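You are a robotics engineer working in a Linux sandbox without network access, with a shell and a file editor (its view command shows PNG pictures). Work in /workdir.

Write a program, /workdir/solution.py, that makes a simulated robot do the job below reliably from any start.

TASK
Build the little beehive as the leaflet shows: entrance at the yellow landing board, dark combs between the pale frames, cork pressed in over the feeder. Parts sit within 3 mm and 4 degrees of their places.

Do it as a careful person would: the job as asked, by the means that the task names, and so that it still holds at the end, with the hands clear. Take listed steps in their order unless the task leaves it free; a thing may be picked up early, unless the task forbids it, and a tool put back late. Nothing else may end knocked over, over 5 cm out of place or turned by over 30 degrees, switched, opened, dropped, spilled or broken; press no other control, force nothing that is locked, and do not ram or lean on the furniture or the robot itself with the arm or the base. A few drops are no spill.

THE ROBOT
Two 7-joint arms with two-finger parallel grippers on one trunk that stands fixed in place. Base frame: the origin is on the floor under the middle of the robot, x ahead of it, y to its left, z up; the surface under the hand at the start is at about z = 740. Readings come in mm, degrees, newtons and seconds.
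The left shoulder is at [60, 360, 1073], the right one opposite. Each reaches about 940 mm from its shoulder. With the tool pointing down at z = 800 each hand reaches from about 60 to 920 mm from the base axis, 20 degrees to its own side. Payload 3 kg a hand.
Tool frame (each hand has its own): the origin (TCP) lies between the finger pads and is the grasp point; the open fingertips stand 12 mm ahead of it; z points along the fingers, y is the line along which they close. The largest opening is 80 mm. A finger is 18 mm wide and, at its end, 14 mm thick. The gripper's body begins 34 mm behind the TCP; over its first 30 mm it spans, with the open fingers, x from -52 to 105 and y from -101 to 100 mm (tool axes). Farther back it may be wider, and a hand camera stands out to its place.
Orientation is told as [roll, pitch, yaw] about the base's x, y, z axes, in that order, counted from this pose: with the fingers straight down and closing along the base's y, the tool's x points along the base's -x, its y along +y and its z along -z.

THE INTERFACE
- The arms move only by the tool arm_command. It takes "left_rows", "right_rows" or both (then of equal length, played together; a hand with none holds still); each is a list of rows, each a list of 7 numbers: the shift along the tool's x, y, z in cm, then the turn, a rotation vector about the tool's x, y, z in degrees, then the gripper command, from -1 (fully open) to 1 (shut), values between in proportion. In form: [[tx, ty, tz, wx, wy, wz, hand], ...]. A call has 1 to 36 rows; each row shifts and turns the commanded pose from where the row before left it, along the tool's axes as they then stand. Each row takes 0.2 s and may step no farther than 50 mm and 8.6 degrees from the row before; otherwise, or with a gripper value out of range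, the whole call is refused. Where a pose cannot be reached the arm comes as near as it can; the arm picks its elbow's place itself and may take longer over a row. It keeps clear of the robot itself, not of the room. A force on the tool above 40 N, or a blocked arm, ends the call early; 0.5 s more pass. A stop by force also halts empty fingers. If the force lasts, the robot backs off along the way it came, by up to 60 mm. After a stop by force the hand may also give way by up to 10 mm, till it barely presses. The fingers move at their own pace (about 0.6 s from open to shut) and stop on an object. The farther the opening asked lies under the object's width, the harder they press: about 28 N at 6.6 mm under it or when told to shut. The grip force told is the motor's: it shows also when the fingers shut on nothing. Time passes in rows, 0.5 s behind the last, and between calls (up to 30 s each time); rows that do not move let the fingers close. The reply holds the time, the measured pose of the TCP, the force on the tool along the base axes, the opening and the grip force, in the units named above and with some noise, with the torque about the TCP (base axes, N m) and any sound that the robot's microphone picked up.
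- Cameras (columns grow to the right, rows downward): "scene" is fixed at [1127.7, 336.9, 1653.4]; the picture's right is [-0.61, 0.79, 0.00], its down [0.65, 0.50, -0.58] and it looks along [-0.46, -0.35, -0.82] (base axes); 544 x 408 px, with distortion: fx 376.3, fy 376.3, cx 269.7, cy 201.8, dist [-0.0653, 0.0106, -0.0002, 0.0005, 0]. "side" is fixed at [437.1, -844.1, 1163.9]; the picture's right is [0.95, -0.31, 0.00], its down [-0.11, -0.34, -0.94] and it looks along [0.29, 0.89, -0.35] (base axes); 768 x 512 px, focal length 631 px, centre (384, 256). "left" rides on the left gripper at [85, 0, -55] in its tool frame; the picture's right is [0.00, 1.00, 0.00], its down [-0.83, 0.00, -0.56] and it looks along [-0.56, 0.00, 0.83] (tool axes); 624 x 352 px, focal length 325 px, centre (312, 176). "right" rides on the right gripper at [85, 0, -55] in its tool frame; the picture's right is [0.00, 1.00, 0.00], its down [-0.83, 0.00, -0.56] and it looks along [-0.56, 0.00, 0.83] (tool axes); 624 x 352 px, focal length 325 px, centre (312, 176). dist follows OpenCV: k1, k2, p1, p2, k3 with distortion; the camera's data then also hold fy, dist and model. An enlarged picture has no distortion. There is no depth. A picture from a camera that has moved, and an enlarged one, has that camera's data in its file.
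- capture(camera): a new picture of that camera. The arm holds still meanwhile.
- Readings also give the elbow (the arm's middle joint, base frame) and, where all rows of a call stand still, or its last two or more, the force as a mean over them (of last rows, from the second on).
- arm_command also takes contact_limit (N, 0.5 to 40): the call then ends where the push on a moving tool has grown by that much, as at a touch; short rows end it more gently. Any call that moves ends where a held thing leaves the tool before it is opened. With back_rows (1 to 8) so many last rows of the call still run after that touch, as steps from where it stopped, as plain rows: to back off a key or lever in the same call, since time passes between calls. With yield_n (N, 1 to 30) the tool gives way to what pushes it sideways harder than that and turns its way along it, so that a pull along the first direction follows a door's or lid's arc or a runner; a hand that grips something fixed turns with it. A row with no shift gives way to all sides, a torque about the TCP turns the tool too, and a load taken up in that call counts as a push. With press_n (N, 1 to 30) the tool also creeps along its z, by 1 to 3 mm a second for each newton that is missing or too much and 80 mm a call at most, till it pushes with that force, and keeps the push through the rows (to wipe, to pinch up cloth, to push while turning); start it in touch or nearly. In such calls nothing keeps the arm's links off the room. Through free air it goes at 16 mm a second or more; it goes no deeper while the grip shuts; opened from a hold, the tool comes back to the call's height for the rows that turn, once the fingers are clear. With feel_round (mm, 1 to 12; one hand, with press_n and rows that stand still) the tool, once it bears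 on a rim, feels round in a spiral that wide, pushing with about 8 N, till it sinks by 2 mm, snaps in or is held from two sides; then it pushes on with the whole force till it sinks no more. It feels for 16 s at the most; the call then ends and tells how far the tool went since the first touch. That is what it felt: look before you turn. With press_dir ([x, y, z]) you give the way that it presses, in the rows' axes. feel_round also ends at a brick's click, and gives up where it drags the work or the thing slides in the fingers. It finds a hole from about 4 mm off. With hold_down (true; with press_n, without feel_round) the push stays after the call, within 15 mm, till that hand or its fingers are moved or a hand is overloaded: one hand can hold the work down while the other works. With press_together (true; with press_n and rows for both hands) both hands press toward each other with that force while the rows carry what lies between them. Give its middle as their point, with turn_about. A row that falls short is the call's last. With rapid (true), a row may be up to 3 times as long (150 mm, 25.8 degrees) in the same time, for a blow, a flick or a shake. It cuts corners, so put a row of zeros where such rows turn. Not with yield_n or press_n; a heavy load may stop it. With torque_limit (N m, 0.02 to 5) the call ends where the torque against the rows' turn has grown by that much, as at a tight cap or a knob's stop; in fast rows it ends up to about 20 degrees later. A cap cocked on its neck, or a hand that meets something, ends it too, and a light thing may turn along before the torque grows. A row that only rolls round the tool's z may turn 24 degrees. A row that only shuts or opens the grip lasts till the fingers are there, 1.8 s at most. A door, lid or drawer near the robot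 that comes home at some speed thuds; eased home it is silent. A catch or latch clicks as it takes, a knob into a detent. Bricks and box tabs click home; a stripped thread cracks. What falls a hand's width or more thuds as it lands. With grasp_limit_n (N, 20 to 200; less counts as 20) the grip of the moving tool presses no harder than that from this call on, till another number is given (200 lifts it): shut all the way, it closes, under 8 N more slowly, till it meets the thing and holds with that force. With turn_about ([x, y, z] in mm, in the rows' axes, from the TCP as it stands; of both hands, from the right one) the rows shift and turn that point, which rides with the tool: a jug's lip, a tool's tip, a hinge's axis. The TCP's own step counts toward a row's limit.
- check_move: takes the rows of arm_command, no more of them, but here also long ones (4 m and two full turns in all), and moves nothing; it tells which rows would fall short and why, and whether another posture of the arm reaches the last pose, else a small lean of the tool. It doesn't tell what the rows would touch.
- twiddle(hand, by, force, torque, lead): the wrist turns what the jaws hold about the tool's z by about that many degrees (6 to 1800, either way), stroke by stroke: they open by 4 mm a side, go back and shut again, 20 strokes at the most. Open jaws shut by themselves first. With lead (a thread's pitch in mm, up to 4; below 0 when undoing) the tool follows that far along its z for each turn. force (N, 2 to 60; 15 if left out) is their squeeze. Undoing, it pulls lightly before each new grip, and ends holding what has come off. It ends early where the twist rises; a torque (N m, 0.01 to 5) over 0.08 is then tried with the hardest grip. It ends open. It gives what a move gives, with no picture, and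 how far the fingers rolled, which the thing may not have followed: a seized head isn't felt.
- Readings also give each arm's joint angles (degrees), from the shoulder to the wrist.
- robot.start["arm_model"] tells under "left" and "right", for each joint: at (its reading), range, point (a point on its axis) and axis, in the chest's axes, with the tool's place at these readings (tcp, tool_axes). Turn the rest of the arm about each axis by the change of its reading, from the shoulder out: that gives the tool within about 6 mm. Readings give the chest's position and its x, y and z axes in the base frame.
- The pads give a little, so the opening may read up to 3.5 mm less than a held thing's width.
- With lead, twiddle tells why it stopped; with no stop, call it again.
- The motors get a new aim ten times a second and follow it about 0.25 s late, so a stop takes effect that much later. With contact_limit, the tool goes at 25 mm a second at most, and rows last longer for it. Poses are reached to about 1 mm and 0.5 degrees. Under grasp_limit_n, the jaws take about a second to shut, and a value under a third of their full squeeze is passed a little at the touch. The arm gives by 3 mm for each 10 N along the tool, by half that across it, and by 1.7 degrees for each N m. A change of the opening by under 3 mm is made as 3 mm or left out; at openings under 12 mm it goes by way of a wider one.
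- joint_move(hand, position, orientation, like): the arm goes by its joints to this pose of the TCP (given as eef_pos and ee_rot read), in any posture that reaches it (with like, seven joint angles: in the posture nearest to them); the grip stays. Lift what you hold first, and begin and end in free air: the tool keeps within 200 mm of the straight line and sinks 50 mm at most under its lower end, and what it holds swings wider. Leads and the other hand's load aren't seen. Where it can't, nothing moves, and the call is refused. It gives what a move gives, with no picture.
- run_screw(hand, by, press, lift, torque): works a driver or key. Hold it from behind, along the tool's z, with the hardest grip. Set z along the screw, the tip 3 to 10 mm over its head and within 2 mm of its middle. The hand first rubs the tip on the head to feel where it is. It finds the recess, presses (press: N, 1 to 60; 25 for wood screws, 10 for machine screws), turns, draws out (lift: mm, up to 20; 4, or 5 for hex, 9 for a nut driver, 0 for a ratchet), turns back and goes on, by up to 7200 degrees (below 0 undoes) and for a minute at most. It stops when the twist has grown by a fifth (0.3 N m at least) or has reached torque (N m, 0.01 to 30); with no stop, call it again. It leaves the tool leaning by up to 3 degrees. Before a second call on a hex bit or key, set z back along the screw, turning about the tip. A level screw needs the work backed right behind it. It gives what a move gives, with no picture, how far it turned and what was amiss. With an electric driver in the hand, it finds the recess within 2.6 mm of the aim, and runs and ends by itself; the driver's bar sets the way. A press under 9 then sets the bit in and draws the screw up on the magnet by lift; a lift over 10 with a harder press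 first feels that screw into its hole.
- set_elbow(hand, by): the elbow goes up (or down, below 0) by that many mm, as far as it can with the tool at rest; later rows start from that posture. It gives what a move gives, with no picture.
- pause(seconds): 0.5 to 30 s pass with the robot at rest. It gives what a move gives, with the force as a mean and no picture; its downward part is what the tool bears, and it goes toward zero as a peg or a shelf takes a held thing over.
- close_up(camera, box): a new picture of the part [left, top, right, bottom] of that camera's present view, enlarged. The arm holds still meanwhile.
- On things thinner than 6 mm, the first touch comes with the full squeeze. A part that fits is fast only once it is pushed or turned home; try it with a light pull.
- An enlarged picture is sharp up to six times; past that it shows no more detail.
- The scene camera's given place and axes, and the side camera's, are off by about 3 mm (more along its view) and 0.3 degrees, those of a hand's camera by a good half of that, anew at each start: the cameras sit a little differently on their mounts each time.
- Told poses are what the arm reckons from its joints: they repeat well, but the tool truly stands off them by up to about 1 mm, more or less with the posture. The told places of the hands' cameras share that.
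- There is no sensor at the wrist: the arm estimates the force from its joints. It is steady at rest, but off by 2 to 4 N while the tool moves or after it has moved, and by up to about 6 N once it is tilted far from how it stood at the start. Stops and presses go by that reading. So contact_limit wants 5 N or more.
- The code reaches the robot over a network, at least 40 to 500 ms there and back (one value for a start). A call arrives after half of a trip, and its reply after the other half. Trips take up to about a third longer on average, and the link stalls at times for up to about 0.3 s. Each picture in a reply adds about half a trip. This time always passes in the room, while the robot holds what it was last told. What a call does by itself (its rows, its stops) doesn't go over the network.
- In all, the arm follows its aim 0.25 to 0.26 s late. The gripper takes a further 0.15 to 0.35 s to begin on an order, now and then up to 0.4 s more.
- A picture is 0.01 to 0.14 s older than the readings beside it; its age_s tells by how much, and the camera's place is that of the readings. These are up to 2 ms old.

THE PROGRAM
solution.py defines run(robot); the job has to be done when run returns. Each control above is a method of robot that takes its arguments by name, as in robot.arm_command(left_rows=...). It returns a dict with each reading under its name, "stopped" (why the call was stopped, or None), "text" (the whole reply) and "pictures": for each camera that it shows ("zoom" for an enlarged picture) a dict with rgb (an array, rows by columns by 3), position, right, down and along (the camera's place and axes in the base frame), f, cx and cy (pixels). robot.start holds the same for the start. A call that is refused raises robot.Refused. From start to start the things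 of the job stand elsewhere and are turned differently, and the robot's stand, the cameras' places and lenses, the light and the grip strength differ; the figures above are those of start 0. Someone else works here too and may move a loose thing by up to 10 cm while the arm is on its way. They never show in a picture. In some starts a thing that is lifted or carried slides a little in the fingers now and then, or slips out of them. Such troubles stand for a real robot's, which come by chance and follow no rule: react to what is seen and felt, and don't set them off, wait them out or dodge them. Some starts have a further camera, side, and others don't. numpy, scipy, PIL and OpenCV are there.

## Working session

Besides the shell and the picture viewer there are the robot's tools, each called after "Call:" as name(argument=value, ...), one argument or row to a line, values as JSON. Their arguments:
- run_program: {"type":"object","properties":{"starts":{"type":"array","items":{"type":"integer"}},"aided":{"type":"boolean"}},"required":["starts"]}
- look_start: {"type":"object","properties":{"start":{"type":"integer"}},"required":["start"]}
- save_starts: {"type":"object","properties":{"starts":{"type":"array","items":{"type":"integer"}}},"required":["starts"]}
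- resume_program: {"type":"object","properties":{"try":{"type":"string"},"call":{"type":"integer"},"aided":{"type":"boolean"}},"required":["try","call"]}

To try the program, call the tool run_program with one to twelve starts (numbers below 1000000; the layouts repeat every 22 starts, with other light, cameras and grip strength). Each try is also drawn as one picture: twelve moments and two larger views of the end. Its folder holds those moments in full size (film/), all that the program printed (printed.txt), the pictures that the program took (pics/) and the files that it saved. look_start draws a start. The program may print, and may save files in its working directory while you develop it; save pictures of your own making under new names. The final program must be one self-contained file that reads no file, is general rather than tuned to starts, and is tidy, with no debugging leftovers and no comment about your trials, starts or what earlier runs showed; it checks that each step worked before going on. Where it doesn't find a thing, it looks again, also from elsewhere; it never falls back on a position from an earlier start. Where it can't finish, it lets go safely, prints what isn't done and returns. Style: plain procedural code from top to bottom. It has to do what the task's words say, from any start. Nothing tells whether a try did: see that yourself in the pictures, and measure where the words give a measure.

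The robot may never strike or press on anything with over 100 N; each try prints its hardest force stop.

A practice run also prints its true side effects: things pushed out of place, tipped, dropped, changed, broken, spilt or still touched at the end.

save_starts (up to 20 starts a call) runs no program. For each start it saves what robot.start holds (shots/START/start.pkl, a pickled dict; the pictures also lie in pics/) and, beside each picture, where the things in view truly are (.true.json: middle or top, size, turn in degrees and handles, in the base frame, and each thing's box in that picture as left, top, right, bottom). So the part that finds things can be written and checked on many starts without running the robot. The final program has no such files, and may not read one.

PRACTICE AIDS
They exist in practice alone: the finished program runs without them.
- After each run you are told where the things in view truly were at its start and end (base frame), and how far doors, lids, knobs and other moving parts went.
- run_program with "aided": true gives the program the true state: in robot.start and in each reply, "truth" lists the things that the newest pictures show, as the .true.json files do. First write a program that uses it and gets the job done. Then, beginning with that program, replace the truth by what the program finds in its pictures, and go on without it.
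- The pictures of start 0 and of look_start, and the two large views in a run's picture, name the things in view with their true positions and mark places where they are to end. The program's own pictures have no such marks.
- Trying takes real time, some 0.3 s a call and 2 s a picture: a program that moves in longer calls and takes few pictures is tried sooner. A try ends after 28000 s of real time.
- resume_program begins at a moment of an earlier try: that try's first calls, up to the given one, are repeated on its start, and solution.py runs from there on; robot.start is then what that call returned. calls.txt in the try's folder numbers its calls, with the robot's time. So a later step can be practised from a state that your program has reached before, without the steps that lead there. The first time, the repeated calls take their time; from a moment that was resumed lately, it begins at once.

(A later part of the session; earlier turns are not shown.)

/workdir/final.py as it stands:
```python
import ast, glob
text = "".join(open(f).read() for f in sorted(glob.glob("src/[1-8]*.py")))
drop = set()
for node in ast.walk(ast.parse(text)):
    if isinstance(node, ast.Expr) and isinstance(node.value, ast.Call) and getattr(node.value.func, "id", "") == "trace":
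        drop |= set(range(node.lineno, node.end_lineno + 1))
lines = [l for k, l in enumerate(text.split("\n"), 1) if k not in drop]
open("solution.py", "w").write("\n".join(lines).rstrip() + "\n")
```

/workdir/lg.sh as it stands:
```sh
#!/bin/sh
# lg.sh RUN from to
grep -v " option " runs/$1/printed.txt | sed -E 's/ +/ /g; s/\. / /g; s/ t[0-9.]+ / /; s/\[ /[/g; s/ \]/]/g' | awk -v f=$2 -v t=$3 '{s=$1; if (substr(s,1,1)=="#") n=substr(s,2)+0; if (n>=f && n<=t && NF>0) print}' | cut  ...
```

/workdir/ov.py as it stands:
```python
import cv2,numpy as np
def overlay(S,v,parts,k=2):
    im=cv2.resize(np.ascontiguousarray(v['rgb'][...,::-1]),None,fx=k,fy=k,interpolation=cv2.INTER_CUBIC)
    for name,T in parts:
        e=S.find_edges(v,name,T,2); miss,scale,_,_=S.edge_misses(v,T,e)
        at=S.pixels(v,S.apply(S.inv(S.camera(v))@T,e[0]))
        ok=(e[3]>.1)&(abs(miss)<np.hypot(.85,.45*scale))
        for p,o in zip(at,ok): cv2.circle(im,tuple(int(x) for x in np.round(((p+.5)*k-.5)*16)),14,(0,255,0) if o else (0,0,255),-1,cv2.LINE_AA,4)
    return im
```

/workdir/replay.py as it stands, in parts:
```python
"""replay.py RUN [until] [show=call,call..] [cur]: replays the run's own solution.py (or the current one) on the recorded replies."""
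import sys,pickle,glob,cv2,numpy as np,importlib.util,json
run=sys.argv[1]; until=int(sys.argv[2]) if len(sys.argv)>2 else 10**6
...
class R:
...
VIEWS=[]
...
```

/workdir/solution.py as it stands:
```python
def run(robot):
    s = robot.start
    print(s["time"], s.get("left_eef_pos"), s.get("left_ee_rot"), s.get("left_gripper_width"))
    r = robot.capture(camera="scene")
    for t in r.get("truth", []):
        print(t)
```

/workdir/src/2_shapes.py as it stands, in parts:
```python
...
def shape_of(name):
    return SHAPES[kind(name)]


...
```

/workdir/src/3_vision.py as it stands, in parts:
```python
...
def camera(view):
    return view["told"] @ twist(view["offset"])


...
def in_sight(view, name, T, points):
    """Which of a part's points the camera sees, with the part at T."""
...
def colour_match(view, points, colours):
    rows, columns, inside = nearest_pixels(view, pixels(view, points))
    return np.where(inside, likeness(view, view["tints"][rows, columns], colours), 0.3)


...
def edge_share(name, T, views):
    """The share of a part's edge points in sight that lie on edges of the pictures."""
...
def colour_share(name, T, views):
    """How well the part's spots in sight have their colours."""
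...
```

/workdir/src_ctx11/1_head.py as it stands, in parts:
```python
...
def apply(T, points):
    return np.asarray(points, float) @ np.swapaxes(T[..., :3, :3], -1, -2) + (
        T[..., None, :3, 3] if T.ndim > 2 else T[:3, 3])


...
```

View /workdir/v/t.png

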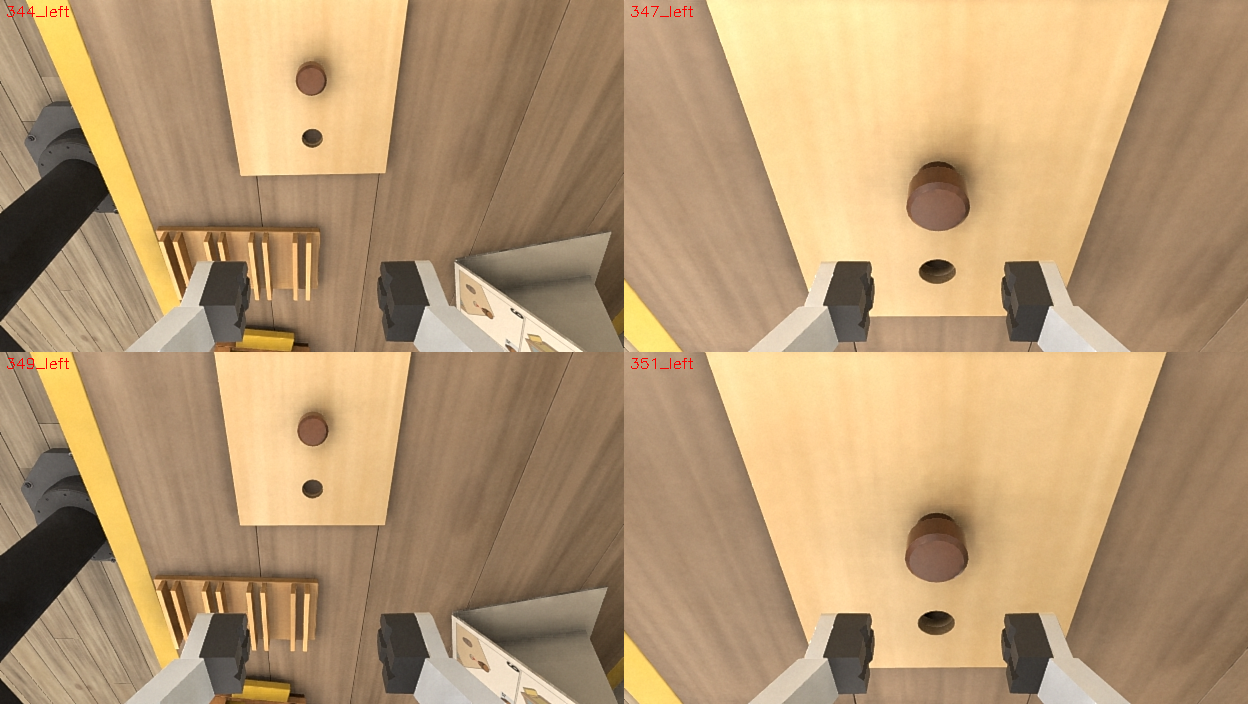

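```bash
cd /workdir
cat > tconf.py <<'E'
import sys
sys.argv = ["replay.py", sys.argv[1], sys.argv[2]]
import io, contextlib
import replay as P
S = P.S
out = []
def hook(tag, args):
    if tag == "confirm" and (args[2] < 0.62 or args[0] == "cover"):
        v = P.VIEWS[-1]
        name, T = args[0], args[1]
        m = S.shape_of(name)
        seen = S.in_sight(v, name, T, m["spots"])
        cm = S.colour_match(v, S.apply(S.inv(S.camera(v)) @ T, m["spots"][seen]), m["colours"][seen])
        out.append(f"{S.CALLS[0]} {name} merit {args[2]:.2f} edge {S.edge_share(name, T, [v]):.2f} colour {S.colour_share(name, T, [v]):.2f} {cm.round(2)} gain {v['gain'].round(2)} z {v['told'][2,3]:.0f}")
S.HOOK[0] = hook
with contextlib.redirect_stdout(io.StringIO()):
    try: S.run(P.R())
    except P.End: pass
print("\n".join(out))
E
export OMP_NUM_THREADS=1 OPENBLAS_NUM_THREADS=1; (python3 tconf.py 049_start93 319 > /tmp/a.txt 2>&1 & python3 tconf.py 049_start94 317 > /tmp/b.txt 2>&1; wait); cat /tmp/a.txt /tmp/b.txt; echo; grep -h " confirm " runs/049_*/printed.txt | sed -E 's/\[[^]]*\]/|/g' | awk -F'|' '{split($1,a," "); n=a[3]" "a[4]; v=$2+0; if (v<0.7) print n, v}' | sort | uniq -c
```

```text
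16 cover merit 0.58 edge 0.59 colour 0.99 [1.   1.   1.   1.   1.   0.99 1.   1.   0.97 0.99 1.  ] gain [1.19 1.14 1.11] z 1036
20 cover merit 0.90 edge 0.97 colour 0.88 [0.28 0.96 0.99 0.99 1.   0.94 1.  ] gain [1.09 1.04 1.01] z 1035
22 cover merit 0.67 edge 0.74 colour 0.85 [0.16 1.   1.   0.66 1.   1.   1.   1.  ] gain [1.09 1.04 1.01] z 870
304 cover merit 0.62 edge 0.97 colour 0.47 [0.85 0.5  0.58 0.3  0.3  0.49 0.25] gain [1.28 1.23 1.21] z 1035
306 cover merit 0.29 edge 0.91 colour 0.15 [0.22 0.2  0.08 0.21 0.06 0.15 0.16 0.13] gain [1.4  1.37 1.39] z 870
308 cover merit 0.77 edge 0.96 colour 0.69 [0.86 0.74 0.77 0.56 0.63 0.63 0.65] gain [1.23 1.18 1.18] z 1036
310 cover merit 0.29 edge 0.91 colour 0.15 [0.22 0.13 0.16 0.14 0.11 0.12 0.14 0.14] gain [1.31 1.27 1.27] z 871
312 cover merit 0.72 edge 0.97 colour 0.61 [0.81 0.77 0.66 0.52 0.43 0.66 0.42] gain [1.25 1.2  1.2 ] z 1035
314 cover merit 0.27 edge 0.90 colour 0.13 [0.23 0.13 0.1  0.17 0.07 0.11 0.13 0.1 ] gain [1.36 1.33 1.35] z 870
316 cover merit 0.66 edge 0.96 colour 0.54 [0.86 0.73 0.66 0.49 0.21 0.63 0.21] gain [1.3  1.25 1.25] z 1035
318 cover merit 0.32 edge 0.91 colour 0.18 [0.19 0.17 0.19 0.19 0.16 0.17 0.18 0.17] gain [1.28 1.26 1.25] z 870
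16 cover merit 0.86 edge 0.97 colour 0.82 [0.99 0.99 0.62 0.86 0.88 0.94 0.75 0.62 0.72 0.87 0.71] gain [1.65 1.64 1.68] z 1035
20 cover merit 0.90 edge 0.96 colour 0.89 [0.34 0.99 1.   0.99 1.   0.99 0.9 ] gain [1.54 1.54 1.59] z 1034
22 cover merit 0.70 edge 0.85 colour 0.71 [0.11 1.   0.71 0.97 0.81 0.6  0.8  0.71] gain [1.54 1.54 1.59] z 871
56 floor merit 0.57 edge 0.57 colour 0.99 [1.   1.   1.   0.97 0.99 1.   0.98 0.99 0.99 0.97 1.  ] gain [0.94 0.93 0.91] z 1087
304 cover merit 0.62 edge 0.97 colour 0.47 [0.89 0.59 0.63 0.32 0.2  0.53 0.16] gain [1.76 1.76 1.8 ] z 1034
306 cover merit 0.17 edge 0.23 colour 0.62 [0.01 1.   0.03 1.   0.03 0.93 0.98 0.96] gain [1.76 1.76 1.8 ] z 870
308 cover merit 0.16 edge 0.26 colour 0.44 [0.01 0.97 0.04 1.   0.05 0.98 0.05] gain [1.7  1.7  1.73] z 1035
310 cover merit 0.74 edge 0.96 colour 0.64 [0.86 0.82 0.85 0.62 0.29 0.84 0.19] gain [1.74 1.73 1.77] z 1034
312 cover merit 0.25 edge 0.89 colour 0.12 [0.12 0.23 0.05 0.22 0.03 0.09 0.11 0.07] gain [1.74 1.73 1.77] z 870
314 cover merit 0.80 edge 0.97 colour 0.74 [0.89 0.93 0.96 0.74 0.4  0.92 0.31] gain [1.81 1.8  1.84] z 1034
316 cover merit 0.13 edge 0.88 colour 0.04 [0.11 0.04 0.02 0.04 0.01 0.03 0.04 0.03] gain [1.81 1.8  1.84] z 870

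      1 cork  0.24
      1 cork  0.63
      1 cover  0.12
      1 cover  0.13
      1 cover  0.16
      2 cover  0.17
      1 cover  0.25
      1 cover  0.27
      2 cover  0.29
      1 cover  0.32
      1 cover  0.58
      1 cover  0.6
      2 cover  0.62
      1 cover  0.66
      1 cover  0.67
      1 floor  0.57
```

```bash
cd /workdir && for s in 89 92 93 94; do grep -E "snap" runs/049_start$s/printed.txt | sed -E 's/ +/ /g' | cut -c1-200; done; sh lg.sh 049_start89 335 375 150 | grep -v -E "hive|measure"; sed -n 325,365p runs/048_start89/calls.txt | awk '{printf "%s %s %s; ", $1,$2,substr($4,1,3)}'; python3 - <<'E'
import cv2,glob,numpy as np
fs=sorted(glob.glob('/workdir/runs/048_start86/pics/*.png'),key=lambda f:int(f.split('/')[-1].split('_')[0]))
print([f.split('/')[-1][:-4] for f in fs][55:80])
E
```

```text
 #368 t771.9 l n6 [655.7 -66.7 897.3 -0.1 -0.3 -45. ] err [ -0.5 -0.4 -11.6 0.1 -0.3 0. ] F [-5.1 3.9 18.5] w 0.0 heard: snap
 #391 t967.7 l n6 [656.7 -41.1 897.8 -0.1 -0.2 -45.1] err [ -0.8 0.1 -15. 0.1 -0.2 0.1] F [-5.5 4.4 27.4] w 0.0 heard: snap
 #380 t770.2 l n6 [655.4 -74.3 895.9 0. -0.1 -44.8] err [ -0.8 0.1 -13.5 -0. -0.1 -0.2] F [-6.4 5.7 22.4] w 0.0 heard: snap
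 #402 t891.8 l n6 [673. -66.1 897.6 0.3 -0.3 -45.1] err [ -0.8 0.1 -15.2 -0.3 -0.3 0.1] F [-7. 4.8 26. ] w 0.0 heard: snap
 #335 l n3 [665.5 -2.8 892.9 -0.2 0 -99.4] err [0.3 0.1 -0 0.1 0.2 -0.2] F [0.3 -0.2 -1.5] w 26.0 
 #336 l n8 [666.1 -2.9 884.4 0 -0.1 -99.4] err [0.2 0.7 -1.5 -0.1 0.1 -0.2] F [1.5 -1.1 0.9] w 26.0 
#336 down [-0.31 0.79 0.54 0.13 0.11 0.2]
 #337 l n1 [665.8 -3 883.4 -0.1 -0.1 -99.4] err [0.1 0.5 -0.5 -0 0.1 -0.2] F [0.4 -1 1.1] w 38.1 
 #338 l n4 [665.5 -2.8 913 -0.1 -0.1 -99.4] err [0.1 0.1 -0.1 -0 0.1 -0.2] F [0.2 -0.3 -0.4] w 38.1 
 #339 l n7 [666.2 -2.7 1010.4 -0.1 -0.1 -99.4] err [0.4 0.7 -0.4 -0 0.1 -0.2] F [-0.1 -0.6 -0.3] w 38.1 
#341 seat cover 0.71
#341 STEP cork
#341 grasp cork 21.23 [0 0 26 180 0 -75.]
 #342 l n11 [627.5 196.5 979.5 0 0 -63.3] err [0.2 -0.3 0.5 0 -0 -0.1] F [0.4 0.7 0.9] w 46.1 
#343 confirm cork [627.9 196.2 740 0 0 -170.1] 0.92 [627.9 196.4 740 0 0 -168.4]
 #344 l n9 [628 196.3 816.4 0.2 0.1 -65.2] err [0 0.2 -0.4 -0.2 0.1 0.1] F [1.4 0.9 0.5] w 46.1 
#345 confirm cork [627.9 196.1 740 0 0 -168.9] 0.87 [627.9 196.2 740 0 0 -170.1]
 #346 l n8 [628.2 195.2 765.9 0.2 0.1 -64] err [-0.9 -0.1 0.1 -0.2 0.1 0.1] F [0.3 -0.5 0.3] w 46.1 
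 #347 l n1 [628.3 195.3 766 0.2 0.1 -64] err [-0.9 0 0 -0.2 0.1 0.1] F [0.3 -0.4 0.2] w 27.9 
 #348 l n4 [628.2 195.9 794.2 0.2 0.1 -64] err [-0.3 0.2 -0.2 -0.2 0.1 0.1] F [-0.5 -0.1 -0.5] w 27.9 
 #349 l n9 [627.7 196.4 979.8 0.2 0.1 -64] err [0.4 -0 0.2 -0.2 0.1 0.1] F [0.7 1.3 -1.3] w 27.9 
 #350 l n13 [655.4 -65.6 955 0.1 0 -84.8] err [0.1 0.5 -0.1 -0.1 0 -0.2] F [0.2 1.2 0.1] w 27.9 
 #354 l n3 [655 -67.5 919.5 0.1 0 -84.9] err [-0.4 -0.3 -0.3 -0.1 0 -0] F [-0.5 0.9 1.4] w 27.9 
 #358 l n3 [655.7 -66.5 904.5 0.1 0 -84.8] err [-0.8 0 -0.1 -0.1 0 -0.1] F [-0.8 0 0] w 27.9 
 #359 l n3 [655.4 -66.3 899.1 0.1 0 -84.8] err [-0.1 0.1 -0.4 -0 -0 0] F [-0.5 0.3 1.3] w 27.9 
 #360 l n15 [655.8 -67 887.4 0.2 -0.1 -84.8] err [-0.9 0.4 -2.7 -0.1 -0.1 -0] F [-0.7 0.1 3.4] w 27.9 
#360 cork [0.52 -0.86 -9.3] [-0.7 0.1 3.4]
 #361 l n1 [655.7 -66.5 885.2 0.2 -0.1 -84.8] err [-0.4 0.3 -0.5 -0.1 -0.1 -0] F [0.5 0.8 0.7] w 39.8 
 #362 l n3 [655.6 -66.5 915.1 0.2 0 -84.8] err [-0.3 0.3 -0.4 -0.1 -0 -0] F [-0.5 0.9 0.5] w 39.8 
 #363 l n1 [655.6 -66.6 915.2 0.2 -0.1 -84.8] err [-0.4 0.3 -0.5 -0.1 -0.1 -0] F [-0.5 0.8 0.6] w 0.0 
 #364 l n19 [655.8 -66.8 918 -0.1 0 -45] err [-0.7 -0.4 -0.3 0.1 -0 -0] F [-0.5 0.4 0.4] w 0.0 
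 #365 l n3 [655.5 -66.2 904 -0.1 0 -45] err [-0 -0.2 -0.3 0.1 0 -0] F [1 0.9 0.4] w 0.0 
 #366 l n15 [655.9 -66.5 898.6 -0.1 -0.2 -45] err [-0.5 -0.1 -6.9 0.1 -0.2 0] F [-0.5 0.7 10.5] w 0.0 
 #367 l n6 [655.9 -66.6 898.5 -0.1 -0.3 -45] err [-0.6 -0.2 -9.8 0.1 -0.3 0] F [-2.4 1.9 15.4] w 0.0 
 #368 l n6 [655.7 -66.7 897.3 -0.1 -0.3 -45] err [-0.5 -0.4 -11.6 0.1 -0.3 0] F [-5.1 3.9 18.5] w 0.0 heard: snap
 #369 l n6 [655.8 -66.1 928.7 -0.1 0 -45] err [-0.2 0.1 -1 0.1 -0 -0] F [0.2 -0.5 0.4] w 0.0 
 #370 l n1 [655.7 -66.2 928.7 -0.1 0 -45] err [-0.2 -0 -1 0.1 -0 -0] F [0.2 -0.5 0.3] w 60.0 
 #371 l n11 [611.4 -21.7 982.3 0 -30.1 -45.2] err [-0.3 0.1 -0.5 0.1 -0.1 0.2] F [-0.5 0.7 0.4] w 60.0 
#372 seat cork 1.21 0.97
#372 STEP roof
 #373 l n19 [459 244.7 1157.9 -0.3 -33 -49.7] err [-0.3 0.4 -0.5 0.1 -0 -0.3] F [0 0.1 -0.3] w 80.1 
#373 grasp roof 81.78 [0 0 78 180 0 -0.]
 #374 r n17 [845.2 -272.1 980.1 0.2 0.1 87] err [0.3 0.3 -0.1 -0.2 0.1 -0] F [-1.6 0.6 1.7] w 31.8 
#375 confirm roof [856.5 -269.5 739.9 0 -0 -93] 0.92 [855.4 -270.7 740 0 0 -93]
325 673.2 arm; 326 675.2 arm; 327 675.4 cap; 328 675.8 clo; 329 680.3 arm; 330 680.5 cap; 331 683.4 arm; 332 683.5 cap; 333 686.7 arm; 334 688.5 arm; 335 689.9 arm; 336 692.4 arm; 337 695.7 arm; 338 695.9 cap; 339 696.2 clo; 340 697.7 cap; 341 699.2 arm; 342 699.4 cap; 343 699.8 clo; 344 701.2 cap; 345 702.7 arm; 346 704.0 arm; 347 707.9 arm; 348 709.1 arm; 349 710.3 arm; 350 711.6 arm; 351 716.3 arm; 352 717.6 arm; 353 721.3 arm; 354 723.1 arm; 355 725.0 arm; 356 726.9 arm; 357 728.6 arm; 358 731.5 arm; 359 731.7 cap; 360 736.4 arm; 361 741.3 arm; 362 741.5 cap; 363 744.1 arm; 364 744.2 cap; 365 747.8 arm; ['173_left', '180_left', '181_zoom', '183_left', '184_zoom', '192_left', '193_zoom', '198_left', '199_zoom', '205_right', '207_right',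 '213_right', '214_zoom', '217_right', '218_zoom', '220_right', '221_zoom', '224_right', '225_zoom', '229_right', '231_zoom', '233_right', '235_right', '241_right', '242_zoom']
```

View /workdir/runs/048_start86/film.png

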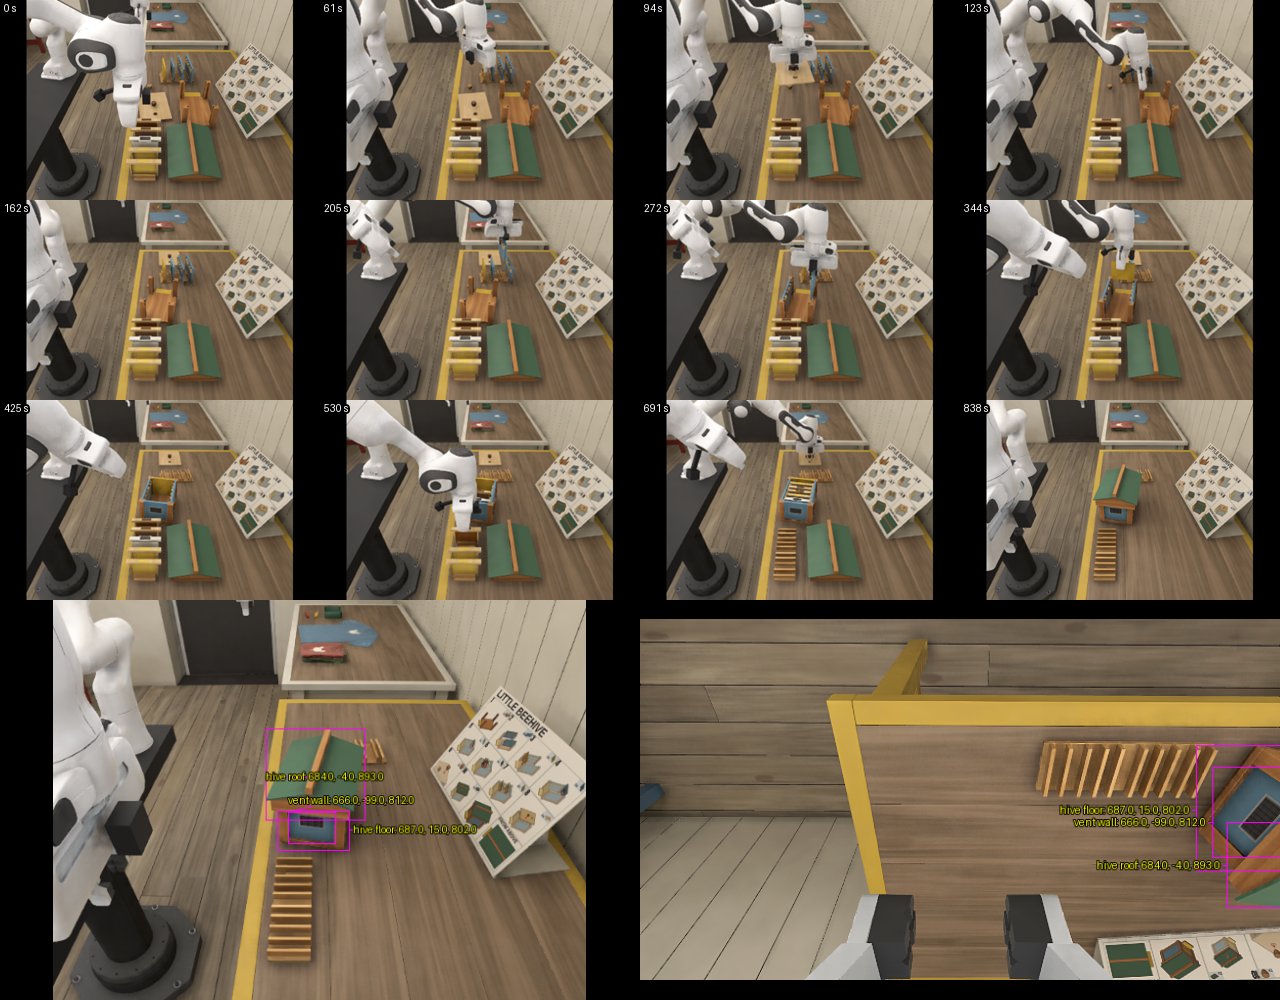

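```bash
cd /workdir && cat > solution.py <<'E'
def run(robot):
    s = robot.start
    print(s["time"], s.get("stopped"), s.get("heard"), s.get("left_eef_pos"), s.get("left_contact_force"), s.get("left_gripper_width"))
E
python3 - <<'E'
def load(r):
    L=[l.split() for l in open(f'/workdir/runs/{r}/calls.txt') if l[0].isdigit()]
    return [(int(l[0]),float(l[1]),l[3][:3]) for l in L]
a=load('048_start89')
print(' '.join(f"{c}{n[0] if n=='arm' else n.upper()[1]}{t-p[1]:.1f}" for p,(c,t,n) in zip(a,a[1:])))
E
```

```text
2a3.2 3A0.1 4a2.7 5A0.2 6a14.1 7a3.9 8A0.2 9a2.6 10A0.2 11a29.5 12A0.2 13a4.4 14A0.2 15a4.7 16A0.1 17a4.2 18A0.1 19a5.3 20A0.2 21a3.0 22A0.1 23a3.5 24a1.8 25a1.5 26a2.5 27a6.2 28a2.7 29a1.3 30a1.2 31a7.8 32A0.2 33a2.9 34A0.1 35a5.4 36a1.5 37a5.8 38a1.3 39a2.3 40a4.9 41A0.2 42a4.0 43A0.2 44a4.3 45A0.2 46a4.2 47A0.2 48a7.5 49a5.5 50A0.2 51a4.2 52A0.2 53a5.9 54A0.2 55a4.1 56A0.2 57a5.2 58a4.3 59A0.2 60a2.5 61A0.2 62a3.6 63a1.3 64a1.4 65a2.1 66a5.7 67A0.2 68L0.4 69a2.6 70A0.2 71L0.3 72a3.4 73a1.2 74a7.9 75a1.3 76A0.2 77L0.4 78a6.2 79a1.3 80a1.3 81a2.3 82A0.1 83L0.4 84a3.2 85O4.8 86a2.5 87A0.1 88a2.7 89A0.2 90a3.4 91a1.3 92a1.5 93a2.0 94a4.0 95A0.2 96L0.3 97a2.7 98A0.3 99L0.4 100a3.4 101a7.9 102a1.3 103A0.2 104L0.3 105a6.9 106a1.3 107a1.2 108a2.3 109A0.2 110L0.4 111a4.2 112a3.7 113A0.1 114a2.5 115A0.2 116a3.3 117a1.3 118a1.5 119a2.0 120a3.5 121A0.2 122L0.4 123a2.6 124A0.2 125L0.4 126a3.4 127a1.2 128a7.9 129a1.5 130A0.2 131L0.6 132a5.9 133a1.3 134a1.3 135a2.2 136A0.2 137L0.4 138a4.5 139A0.2 140a2.5 141A0.2 142a3.3 143a1.5 144a1.5 145a2.0 146a4.2 147A0.1 148L0.4 149a2.6 150A0.2 151L0.4 152a3.4 153a1.2 154a1.3 155a1.4 156a7.9 157a1.5 158A0.2 159L0.3 160a6.1 161a1.1 162a1.4 163a2.2 164A0.2 165L0.4 166a6.0 167a1.8 168O2.8 169a2.1 170A0.2 171a2.5 172A0.1 173a3.4 174a1.3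 175a1.4 176a2.1 177a3.3 178A0.2 179L0.3 180a2.5 181A0.2 182L0.4 183a5.6 184A0.2 185L0.3 186a2.9 187a1.3 188a1.3 189a5.3 190A0.2 191L0.3 192a2.9 193a1.3 194a2.1 195A0.2 196L0.3 197a4.6 198A0.1 199a2.6 200A0.2 201a3.3 202a1.3 203a1.4 204a2.1 205a3.3 206A0.2 207L0.4 208a2.4 209A0.2 210L0.4 211a5.7 212A0.2 213L0.4 214a2.7 215a5.2 216A0.2 217L0.4 218a2.8 219a1.2 220a2.1 221A0.2 222L0.3 223a4.4 224A0.2 225a2.5 226A0.1 227a3.3 228a1.3 229a1.5 230a2.1 231a3.3 232A0.1 233L0.4 234a2.4 235A0.2 236L0.4 237a5.7 238A0.1 239L0.4 240a2.6 241a1.3 242a5.4 243A0.1 244L0.4 245a2.5 246a1.3 247a2.1 248A0.2 249L0.3 250a5.9 251A0.2 252a2.5 253A0.2 254a3.3 255a1.3 256a1.5 257a2.1 258a3.9 259A0.2 260L0.3 261a2.6 262A0.1 263L0.4 264a5.7 265A0.2 266L0.4 267a2.6 268a1.3 269a1.2 270a5.3 271A0.2 272L0.3 273a2.3 274a1.4 275a2.0 276A0.5 277L0.3 278a5.4 279A0.2 280a2.6 281A0.3 282a3.3 283a1.3 284a1.5 285a2.1 286a4.1 287A0.2 288L0.4 289a2.4 290A0.4 291L0.4 292a5.6 293A0.2 294L0.4 295a2.5 296a5.3 297A0.2 298L0.3 299a2.5 300a1.3 301a2.0 302A0.3 303L0.3 304a6.1 305a4.3 306A0.2 307a3.0 308A0.3 309a3.3 310a1.8 311a1.5 312a2.5 313a5.5 314A0.2 315L0.4 316a2.5 317A0.3 318L0.4 319a2.8 320a1.3 321a1.2 322a1.3 323a2.3 324a1.1 325a1.3 326a2.0 327A0.2 328L0.4 329a4.5 330A0.2 331a2.9 332A0.1 333a3.2 334a1.8 335a1.4 336a2.5 337a3.3 338A0.2 339L0.3 340A1.5 341a1.5 342A0.2 343L0.4 344A1.4 345a1.5 346a1.3 347a3.9 348a1.2 349a1.2 350a1.3 351a4.7 352a1.3 353a3.7 354a1.8 355a1.9 356a1.9 357a1.7 358a2.9 359A0.2 360a4.7 361a4.9 362A0.2 363a2.6 364A0.1 365a3.6 366a1.3 367a1.6 368a2.3 369a3.5 370A0.2 371L0.3 372a2.8 373A0.2 374L0.4 375a2.6 376a3.9 377a1.3 378a1.4 379a1.3 380A0.2 381L0.4 382a5.1 383a4.7
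```

Call:
resume_program(
  try="048_start89",
  call=356,
  aided=true,
)

```text
start 89: the program ran to its end; ended at 727 s after 0 calls; force stops 1, the hardest at 40 N; side effects: none; picture: runs/053_start89/film.png
truly, at the start (base frame, mm): hive floor middle [854.0, 30.0, 802.0], turned -106.0 degrees; long wall middle [796.0, 333.0, 802.0], turned 114.0 degrees; long wall middle [844.0, 353.0, 802.0], turned 114.0 degrees; entrance wall middle [704.0, 292.0, 802.0], turned -66.0 degrees; vent wall middle [752.0, 313.0, 802.0], turned -66.0 degrees; foundation frame middle [628.0, -435.0, 794.0], turned -4.0 degrees; comb frame middle [639.0, -285.0, 794.0], turned -4.0 degrees; comb frame middle [642.0, -236.0, 794.0], turned -4.0 degrees; foundation frame middle [632.0, -385.0, 794.0], turned -4.0 degrees; frame feeder middle [635.0, -335.0, 794.0], turned -4.0 degrees; inner cover middle [635.0, -11.0, 757.0], turned -94.0 degrees; hive roof middle [856.0, -269.0, 780.0], turned -93.0 degrees; cork middle [627.0, 196.0, 752.0], turned -92.0 degrees; slotted stand middle [635.0, -335.0, 754.0], turned -4.0 degrees; slotted stand middle [776.0, 324.0, 754.0], turned -66.0 degrees
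truly, at the end (base frame, mm): hive floor middle [669.0, 17.0, 802.0], turned -100.0 degrees; long wall middle [604.0, 9.0, 812.0], turned -100.0 degrees; long wall middle [727.0, -13.0, 812.0], turned 80.0 degrees; entrance wall middle [682.0, 92.0, 812.0], turned -10.0 degrees; vent wall middle [649.0, -97.0, 812.0], turned -10.0 degrees; foundation frame middle [661.0, -34.0, 812.0], turned -9.0 degrees; comb frame middle [667.0, -2.0, 812.0], turned -10.0 degrees; comb frame middle [671.0, 29.0, 812.0], turned -10.0 degrees; foundation frame middle [676.0, 61.0, 812.0], turned -10.0 degrees; frame feeder middle [654.0, -66.0, 812.0], turned -10.0 degrees; inner cover middle [666.0, -2.0, 876.0], turned -100.0 degrees; hive roof middle [856.0, -269.0, 780.0], turned -93.0 degrees; cork middle [655.0, -65.0, 873.0], turned -112.0 degrees; slotted stand middle [635.0, -335.0, 754.0], turned -4.0 degrees; slotted stand middle [776.0, 324.0, 754.0], turned -66.0 degrees
726.9 None None [654.9, -65.3, 927.5] [0.8, 1.0, 0.6] 0.0
```

Call:
resume_program(
  try="048_start89",
  call=166,
  aided=true,
)

```text
start 89: the program ran to its end; ended at 399 s after 0 calls; force stops 0; side effects: none; picture: runs/054_start89/film.png
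truly, at the start (base frame, mm): hive floor middle [854.0, 30.0, 802.0], turned -106.0 degrees; long wall middle [796.0, 333.0, 802.0], turned 114.0 degrees; long wall middle [844.0, 353.0, 802.0], turned 114.0 degrees; entrance wall middle [704.0, 292.0, 802.0], turned -66.0 degrees; vent wall middle [752.0, 313.0, 802.0], turned -66.0 degrees; foundation frame middle [628.0, -435.0, 794.0], turned -4.0 degrees; comb frame middle [639.0, -285.0, 794.0], turned -4.0 degrees; comb frame middle [642.0, -236.0, 794.0], turned -4.0 degrees; foundation frame middle [632.0, -385.0, 794.0], turned -4.0 degrees; frame feeder middle [635.0, -335.0, 794.0], turned -4.0 degrees; inner cover middle [635.0, -11.0, 757.0], turned -94.0 degrees; hive roof middle [856.0, -269.0, 780.0], turned -93.0 degrees; cork middle [627.0, 196.0, 752.0], turned -92.0 degrees; slotted stand middle [635.0, -335.0, 754.0], turned -4.0 degrees; slotted stand middle [776.0, 324.0, 754.0], turned -66.0 degrees
truly, at the end (base frame, mm): hive floor middle [668.0, 19.0, 802.0], turned -100.0 degrees; long wall middle [603.0, 11.0, 812.0], turned -100.0 degrees; long wall middle [727.0, -11.0, 812.0], turned 80.0 degrees; entrance wall middle [682.0, 94.0, 812.0], turned -10.0 degrees; vent wall middle [648.0, -95.0, 812.0], turned -10.0 degrees; foundation frame middle [628.0, -435.0, 794.0], turned -4.0 degrees; comb frame middle [639.0, -285.0, 794.0], turned -4.0 degrees; comb frame middle [642.0, -236.0, 794.0], turned -4.0 degrees; foundation frame middle [632.0, -385.0, 794.0], turned -4.0 degrees; frame feeder middle [635.0, -335.0, 794.0], turned -4.0 degrees; inner cover middle [681.0, 581.0, 757.0], turned -90.0 degrees; hive roof middle [856.0, -269.0, 780.0], turned -93.0 degrees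; cork middle [627.0, 196.0, 752.0], turned -92.0 degrees; slotted stand middle [635.0, -335.0, 754.0], turned -4.0 degrees
398.6 None None [565.4, 276.0, 1189.3] [1.0, -0.6, -0.8] 80.1
```

Call:
resume_program(
  try="048_start89",
  call=57,
  aided=true,
)

```text
start 89: the program ran to its end; ended at 182 s after 0 calls; force stops 0; side effects: none; picture: runs/055_start89/film.png
truly, at the start (base frame, mm): hive floor middle [854.0, 30.0, 802.0], turned -106.0 degrees; long wall middle [796.0, 333.0, 802.0], turned 114.0 degrees; long wall middle [844.0, 353.0, 802.0], turned 114.0 degrees; entrance wall middle [704.0, 292.0, 802.0], turned -66.0 degrees; vent wall middle [752.0, 313.0, 802.0], turned -66.0 degrees; foundation frame middle [628.0, -435.0, 794.0], turned -4.0 degrees; comb frame middle [639.0, -285.0, 794.0], turned -4.0 degrees; comb frame middle [642.0, -236.0, 794.0], turned -4.0 degrees; foundation frame middle [632.0, -385.0, 794.0], turned -4.0 degrees; frame feeder middle [635.0, -335.0, 794.0], turned -4.0 degrees; inner cover middle [635.0, -11.0, 757.0], turned -94.0 degrees; hive roof middle [856.0, -269.0, 780.0], turned -93.0 degrees; cork middle [627.0, 196.0, 752.0], turned -92.0 degrees; slotted stand middle [635.0, -335.0, 754.0], turned -4.0 degrees; slotted stand middle [776.0, 324.0, 754.0], turned -66.0 degrees
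truly, at the end (base frame, mm): hive floor middle [670.0, 19.0, 802.0], turned -100.0 degrees; long wall middle [796.0, 333.0, 802.0], turned 114.0 degrees; long wall middle [844.0, 353.0, 802.0], turned 114.0 degrees; entrance wall middle [704.0, 292.0, 802.0], turned -66.0 degrees; vent wall middle [752.0, 313.0, 802.0], turned -66.0 degrees; foundation frame middle [628.0, -435.0, 794.0], turned -4.0 degrees; comb frame middle [639.0, -285.0, 794.0], turned -4.0 degrees; comb frame middle [642.0, -236.0, 794.0], turned -4.0 degrees; foundation frame middle [632.0, -385.0, 794.0], turned -4.0 degrees; frame feeder middle [635.0, -335.0, 794.0], turned -4.0 degrees; inner cover middle [681.0, 581.0, 757.0], turned -90.0 degrees; hive roof middle [856.0, -269.0, 780.0], turned -93.0 degrees; cork middle [627.0, 196.0, 752.0], turned -92.0 degrees
182.2 None None [470.8, 520.8, 1130.1] [1.2, -1.7, 1.8] 50.0
```

Call:
resume_program(
  try="048_start89",
  call=352,
  aided=true,
)

```text
start 89: the program ran to its end; ended at 718 s after 0 calls; force stops 1, the hardest at 40 N; side effects: none; picture: runs/056_start89/film.png
truly, at the start (base frame, mm): hive floor middle [854.0, 30.0, 802.0], turned -106.0 degrees; long wall middle [796.0, 333.0, 802.0], turned 114.0 degrees; long wall middle [844.0, 353.0, 802.0], turned 114.0 degrees; entrance wall middle [704.0, 292.0, 802.0], turned -66.0 degrees; vent wall middle [752.0, 313.0, 802.0], turned -66.0 degrees; foundation frame middle [628.0, -435.0, 794.0], turned -4.0 degrees; comb frame middle [639.0, -285.0, 794.0], turned -4.0 degrees; comb frame middle [642.0, -236.0, 794.0], turned -4.0 degrees; foundation frame middle [632.0, -385.0, 794.0], turned -4.0 degrees; frame feeder middle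 [635.0, -335.0, 794.0], turned -4.0 degrees; inner cover middle [635.0, -11.0, 757.0], turned -94.0 degrees; hive roof middle [856.0, -269.0, 780.0], turned -93.0 degrees; cork middle [627.0, 196.0, 752.0], turned -92.0 degrees; slotted stand middle [635.0, -335.0, 754.0], turned -4.0 degrees; slotted stand middle [776.0, 324.0, 754.0], turned -66.0 degrees
truly, at the end (base frame, mm): hive floor middle [669.0, 17.0, 802.0], turned -100.0 degrees; long wall middle [604.0, 9.0, 812.0], turned -100.0 degrees; long wall middle [727.0, -13.0, 812.0], turned 80.0 degrees; entrance wall middle [682.0, 92.0, 812.0], turned -10.0 degrees; vent wall middle [649.0, -96.0, 812.0], turned -10.0 degrees; foundation frame middle [660.0, -33.0, 812.0], turned -9.0 degrees; comb frame middle [666.0, -2.0, 812.0], turned -10.0 degrees; comb frame middle [671.0, 29.0, 812.0], turned -10.0 degrees; foundation frame middle [676.0, 61.0, 812.0], turned -10.0 degrees; frame feeder middle [654.0, -65.0, 812.0], turned -10.0 degrees; inner cover middle [666.0, -2.0, 876.0], turned -100.0 degrees; hive roof middle [856.0, -269.0, 780.0], turned -93.0 degrees; cork middle [655.0, -65.0, 874.0], turned -112.0 degrees; slotted stand middle [635.0, -335.0, 754.0], turned -4.0 degrees; slotted stand middle [776.0, 324.0, 754.0], turned -66.0 degrees
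717.6 None None [655.2, -65.4, 903.5] [-0.5, -0.5, 1.2] 0.0
```

Call:
resume_program(
  try="048_start89",
  call=310,
  aided=true,
)

```text
start 89: the program ran to its end; ended at 649 s after 0 calls; force stops 1, the hardest at 40 N; side effects: hive cover is still touched; picture: runs/057_start89/film.png
truly, at the start (base frame, mm): hive floor middle [854.0, 30.0, 802.0], turned -106.0 degrees; long wall middle [796.0, 333.0, 802.0], turned 114.0 degrees; long wall middle [844.0, 353.0, 802.0], turned 114.0 degrees; entrance wall middle [704.0, 292.0, 802.0], turned -66.0 degrees; vent wall middle [752.0, 313.0, 802.0], turned -66.0 degrees; foundation frame middle [628.0, -435.0, 794.0], turned -4.0 degrees; comb frame middle [639.0, -285.0, 794.0], turned -4.0 degrees; comb frame middle [642.0, -236.0, 794.0], turned -4.0 degrees; foundation frame middle [632.0, -385.0, 794.0], turned -4.0 degrees; frame feeder middle [635.0, -335.0, 794.0], turned -4.0 degrees; inner cover middle [635.0, -11.0, 757.0], turned -94.0 degrees; hive roof middle [856.0, -269.0, 780.0], turned -93.0 degrees; cork middle [627.0, 196.0, 752.0], turned -92.0 degrees; slotted stand middle [635.0, -335.0, 754.0], turned -4.0 degrees; slotted stand middle [776.0, 324.0, 754.0], turned -66.0 degrees
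truly, at the end (base frame, mm): hive floor middle [669.0, 17.0, 802.0], turned -100.0 degrees; long wall middle [604.0, 9.0, 812.0], turned -100.0 degrees; long wall middle [727.0, -13.0, 812.0], turned 80.0 degrees; entrance wall middle [682.0, 92.0, 812.0], turned -10.0 degrees; vent wall middle [649.0, -96.0, 812.0], turned -10.0 degrees; foundation frame middle [660.0, -33.0, 812.0], turned -9.0 degrees; comb frame middle [666.0, -2.0, 812.0], turned -10.0 degrees; comb frame middle [670.0, 29.0, 812.0], turned -10.0 degrees; foundation frame middle [676.0, 61.0, 812.0], turned -10.0 degrees; frame feeder middle [654.0, -65.0, 812.0], turned -10.0 degrees; inner cover middle [680.0, 581.0, 757.0], turned -90.0 degrees; hive roof middle [856.0, -269.0, 780.0], turned -93.0 degrees; cork middle [627.0, 196.0, 752.0], turned -92.0 degrees; slotted stand middle [776.0, 324.0, 754.0], turned -66.0 degrees
648.6 None None [680.4, 581.3, 765.1] [-1.4, 0.9, 0.6] 26.0
```

Call:
resume_program(
  try="048_start89",
  call=303,
  aided=true,
)

```text
start 89: the program ran to its end; ended at 630 s after 0 calls; force stops 1, the hardest at 40 N; side effects: none; picture: runs/058_start89/film.png
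truly, at the start (base frame, mm): hive floor middle [854.0, 30.0, 802.0], turned -106.0 degrees; long wall middle [796.0, 333.0, 802.0], turned 114.0 degrees; long wall middle [844.0, 353.0, 802.0], turned 114.0 degrees; entrance wall middle [704.0, 292.0, 802.0], turned -66.0 degrees; vent wall middle [752.0, 313.0, 802.0], turned -66.0 degrees; foundation frame middle [628.0, -435.0, 794.0], turned -4.0 degrees; comb frame middle [639.0, -285.0, 794.0], turned -4.0 degrees; comb frame middle [642.0, -236.0, 794.0], turned -4.0 degrees; foundation frame middle [632.0, -385.0, 794.0], turned -4.0 degrees; frame feeder middle [635.0, -335.0, 794.0], turned -4.0 degrees; inner cover middle [635.0, -11.0, 757.0], turned -94.0 degrees; hive roof middle [856.0, -269.0, 780.0], turned -93.0 degrees; cork middle [627.0, 196.0, 752.0], turned -92.0 degrees; slotted stand middle [635.0, -335.0, 754.0], turned -4.0 degrees; slotted stand middle [776.0, 324.0, 754.0], turned -66.0 degrees
truly, at the end (base frame, mm): hive floor middle [669.0, 17.0, 802.0], turned -100.0 degrees; long wall middle [604.0, 9.0, 812.0], turned -100.0 degrees; long wall middle [727.0, -13.0, 812.0], turned 80.0 degrees; entrance wall middle [682.0, 92.0, 812.0], turned -10.0 degrees; vent wall middle [649.0, -96.0, 812.0], turned -10.0 degrees; foundation frame middle [660.0, -33.0, 812.0], turned -9.0 degrees; comb frame middle [666.0, -2.0, 812.0], turned -10.0 degrees; comb frame middle [670.0, 29.0, 812.0], turned -10.0 degrees; foundation frame middle [676.0, 61.0, 812.0], turned -10.0 degrees; frame feeder middle [654.0, -65.0, 812.0], turned -10.0 degrees; inner cover middle [681.0, 581.0, 757.0], turned -90.0 degrees; hive roof middle [856.0, -269.0, 780.0], turned -93.0 degrees; cork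 middle [627.0, 196.0, 752.0], turned -92.0 degrees; slotted stand middle [776.0, 324.0, 754.0], turned -66.0 degrees
629.6 None None [565.5, 275.4, 1189.2] [1.2, -0.9, 0.0] 80.1
```

Call:
resume_program(
  try="048_start89",
  call=218,
  aided=true,
)

```text
start 89: the program ran to its end; ended at 488 s after 0 calls; force stops 0; side effects: none; picture: runs/059_start89/film.png
truly, at the start (base frame, mm): hive floor middle [854.0, 30.0, 802.0], turned -106.0 degrees; long wall middle [796.0, 333.0, 802.0], turned 114.0 degrees; long wall middle [844.0, 353.0, 802.0], turned 114.0 degrees; entrance wall middle [704.0, 292.0, 802.0], turned -66.0 degrees; vent wall middle [752.0, 313.0, 802.0], turned -66.0 degrees; foundation frame middle [628.0, -435.0, 794.0], turned -4.0 degrees; comb frame middle [639.0, -285.0, 794.0], turned -4.0 degrees; comb frame middle [642.0, -236.0, 794.0], turned -4.0 degrees; foundation frame middle [632.0, -385.0, 794.0], turned -4.0 degrees; frame feeder middle [635.0, -335.0, 794.0], turned -4.0 degrees; inner cover middle [635.0, -11.0, 757.0], turned -94.0 degrees; hive roof middle [856.0, -269.0, 780.0], turned -93.0 degrees; cork middle [627.0, 196.0, 752.0], turned -92.0 degrees; slotted stand middle [635.0, -335.0, 754.0], turned -4.0 degrees; slotted stand middle [776.0, 324.0, 754.0], turned -66.0 degrees
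truly, at the end (base frame, mm): hive floor middle [669.0, 19.0, 802.0], turned -100.0 degrees; long wall middle [604.0, 11.0, 812.0], turned -100.0 degrees; long wall middle [728.0, -11.0, 812.0], turned 80.0 degrees; entrance wall middle [683.0, 94.0, 812.0], turned -10.0 degrees; vent wall middle [649.0, -95.0, 812.0], turned -10.0 degrees; foundation frame middle [628.0, -435.0, 794.0], turned -4.0 degrees; comb frame middle [667.0, 0.0, 812.0], turned -10.0 degrees; comb frame middle [642.0, -236.0, 794.0], turned -4.0 degrees; foundation frame middle [632.0, -385.0, 794.0], turned -4.0 degrees; frame feeder middle [654.0, -63.0, 812.0], turned -10.0 degrees; inner cover middle [681.0, 581.0, 757.0], turned -90.0 degrees; hive roof middle [856.0, -269.0, 780.0], turned -93.0 degrees; cork middle [627.0, 196.0, 752.0], turned -92.0 degrees; slotted stand middle [635.0, -335.0, 754.0], turned -4.0 degrees; slotted stand middle [776.0, 324.0, 754.0], turned -66.0 degrees; leaflet middle [1118.0, -38.0, 873.0], turned -84.0 degrees
487.5 None None [565.4, 275.7, 1189.3] [0.8, -0.9, 0.5] 80.1
```

Call:
resume_program(
  try="048_start89",
  call=192,
  aided=true,
)

```text
start 89: the program ran to its end; ended at 444 s after 0 calls; force stops 0; side effects: none; picture: runs/060_start89/film.png
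truly, at the start (base frame, mm): hive floor middle [854.0, 30.0, 802.0], turned -106.0 degrees; long wall middle [796.0, 333.0, 802.0], turned 114.0 degrees; long wall middle [844.0, 353.0, 802.0], turned 114.0 degrees; entrance wall middle [704.0, 292.0, 802.0], turned -66.0 degrees; vent wall middle [752.0, 313.0, 802.0], turned -66.0 degrees; foundation frame middle [628.0, -435.0, 794.0], turned -4.0 degrees; comb frame middle [639.0, -285.0, 794.0], turned -4.0 degrees; comb frame middle [642.0, -236.0, 794.0], turned -4.0 degrees; foundation frame middle [632.0, -385.0, 794.0], turned -4.0 degrees; frame feeder middle [635.0, -335.0, 794.0], turned -4.0 degrees; inner cover middle [635.0, -11.0, 757.0], turned -94.0 degrees; hive roof middle [856.0, -269.0, 780.0], turned -93.0 degrees; cork middle [627.0, 196.0, 752.0], turned -92.0 degrees; slotted stand middle [635.0, -335.0, 754.0], turned -4.0 degrees; slotted stand middle [776.0, 324.0, 754.0], turned -66.0 degrees
truly, at the end (base frame, mm): hive floor middle [668.0, 19.0, 802.0], turned -100.0 degrees; long wall middle [603.0, 11.0, 812.0], turned -100.0 degrees; long wall middle [726.0, -11.0, 812.0], turned 80.0 degrees; entrance wall middle [682.0, 94.0, 812.0], turned -10.0 degrees; vent wall middle [648.0, -95.0, 812.0], turned -10.0 degrees; foundation frame middle [628.0, -435.0, 794.0], turned -4.0 degrees; comb frame middle [639.0, -285.0, 794.0], turned -4.0 degrees; comb frame middle [642.0, -236.0, 794.0], turned -4.0 degrees; foundation frame middle [632.0, -385.0, 794.0], turned -4.0 degrees; frame feeder middle [653.0, -63.0, 812.0], turned -10.0 degrees; inner cover middle [681.0, 581.0, 757.0], turned -90.0 degrees; hive roof middle [856.0, -269.0, 780.0], turned -93.0 degrees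; cork middle [627.0, 196.0, 752.0], turned -92.0 degrees; slotted stand middle [635.0, -335.0, 754.0], turned -4.0 degrees; slotted stand middle [776.0, 324.0, 754.0], turned -66.0 degrees
443.5 None None [565.4, 275.9, 1189.2] [0.9, -0.8, 0.0] 80.1
```

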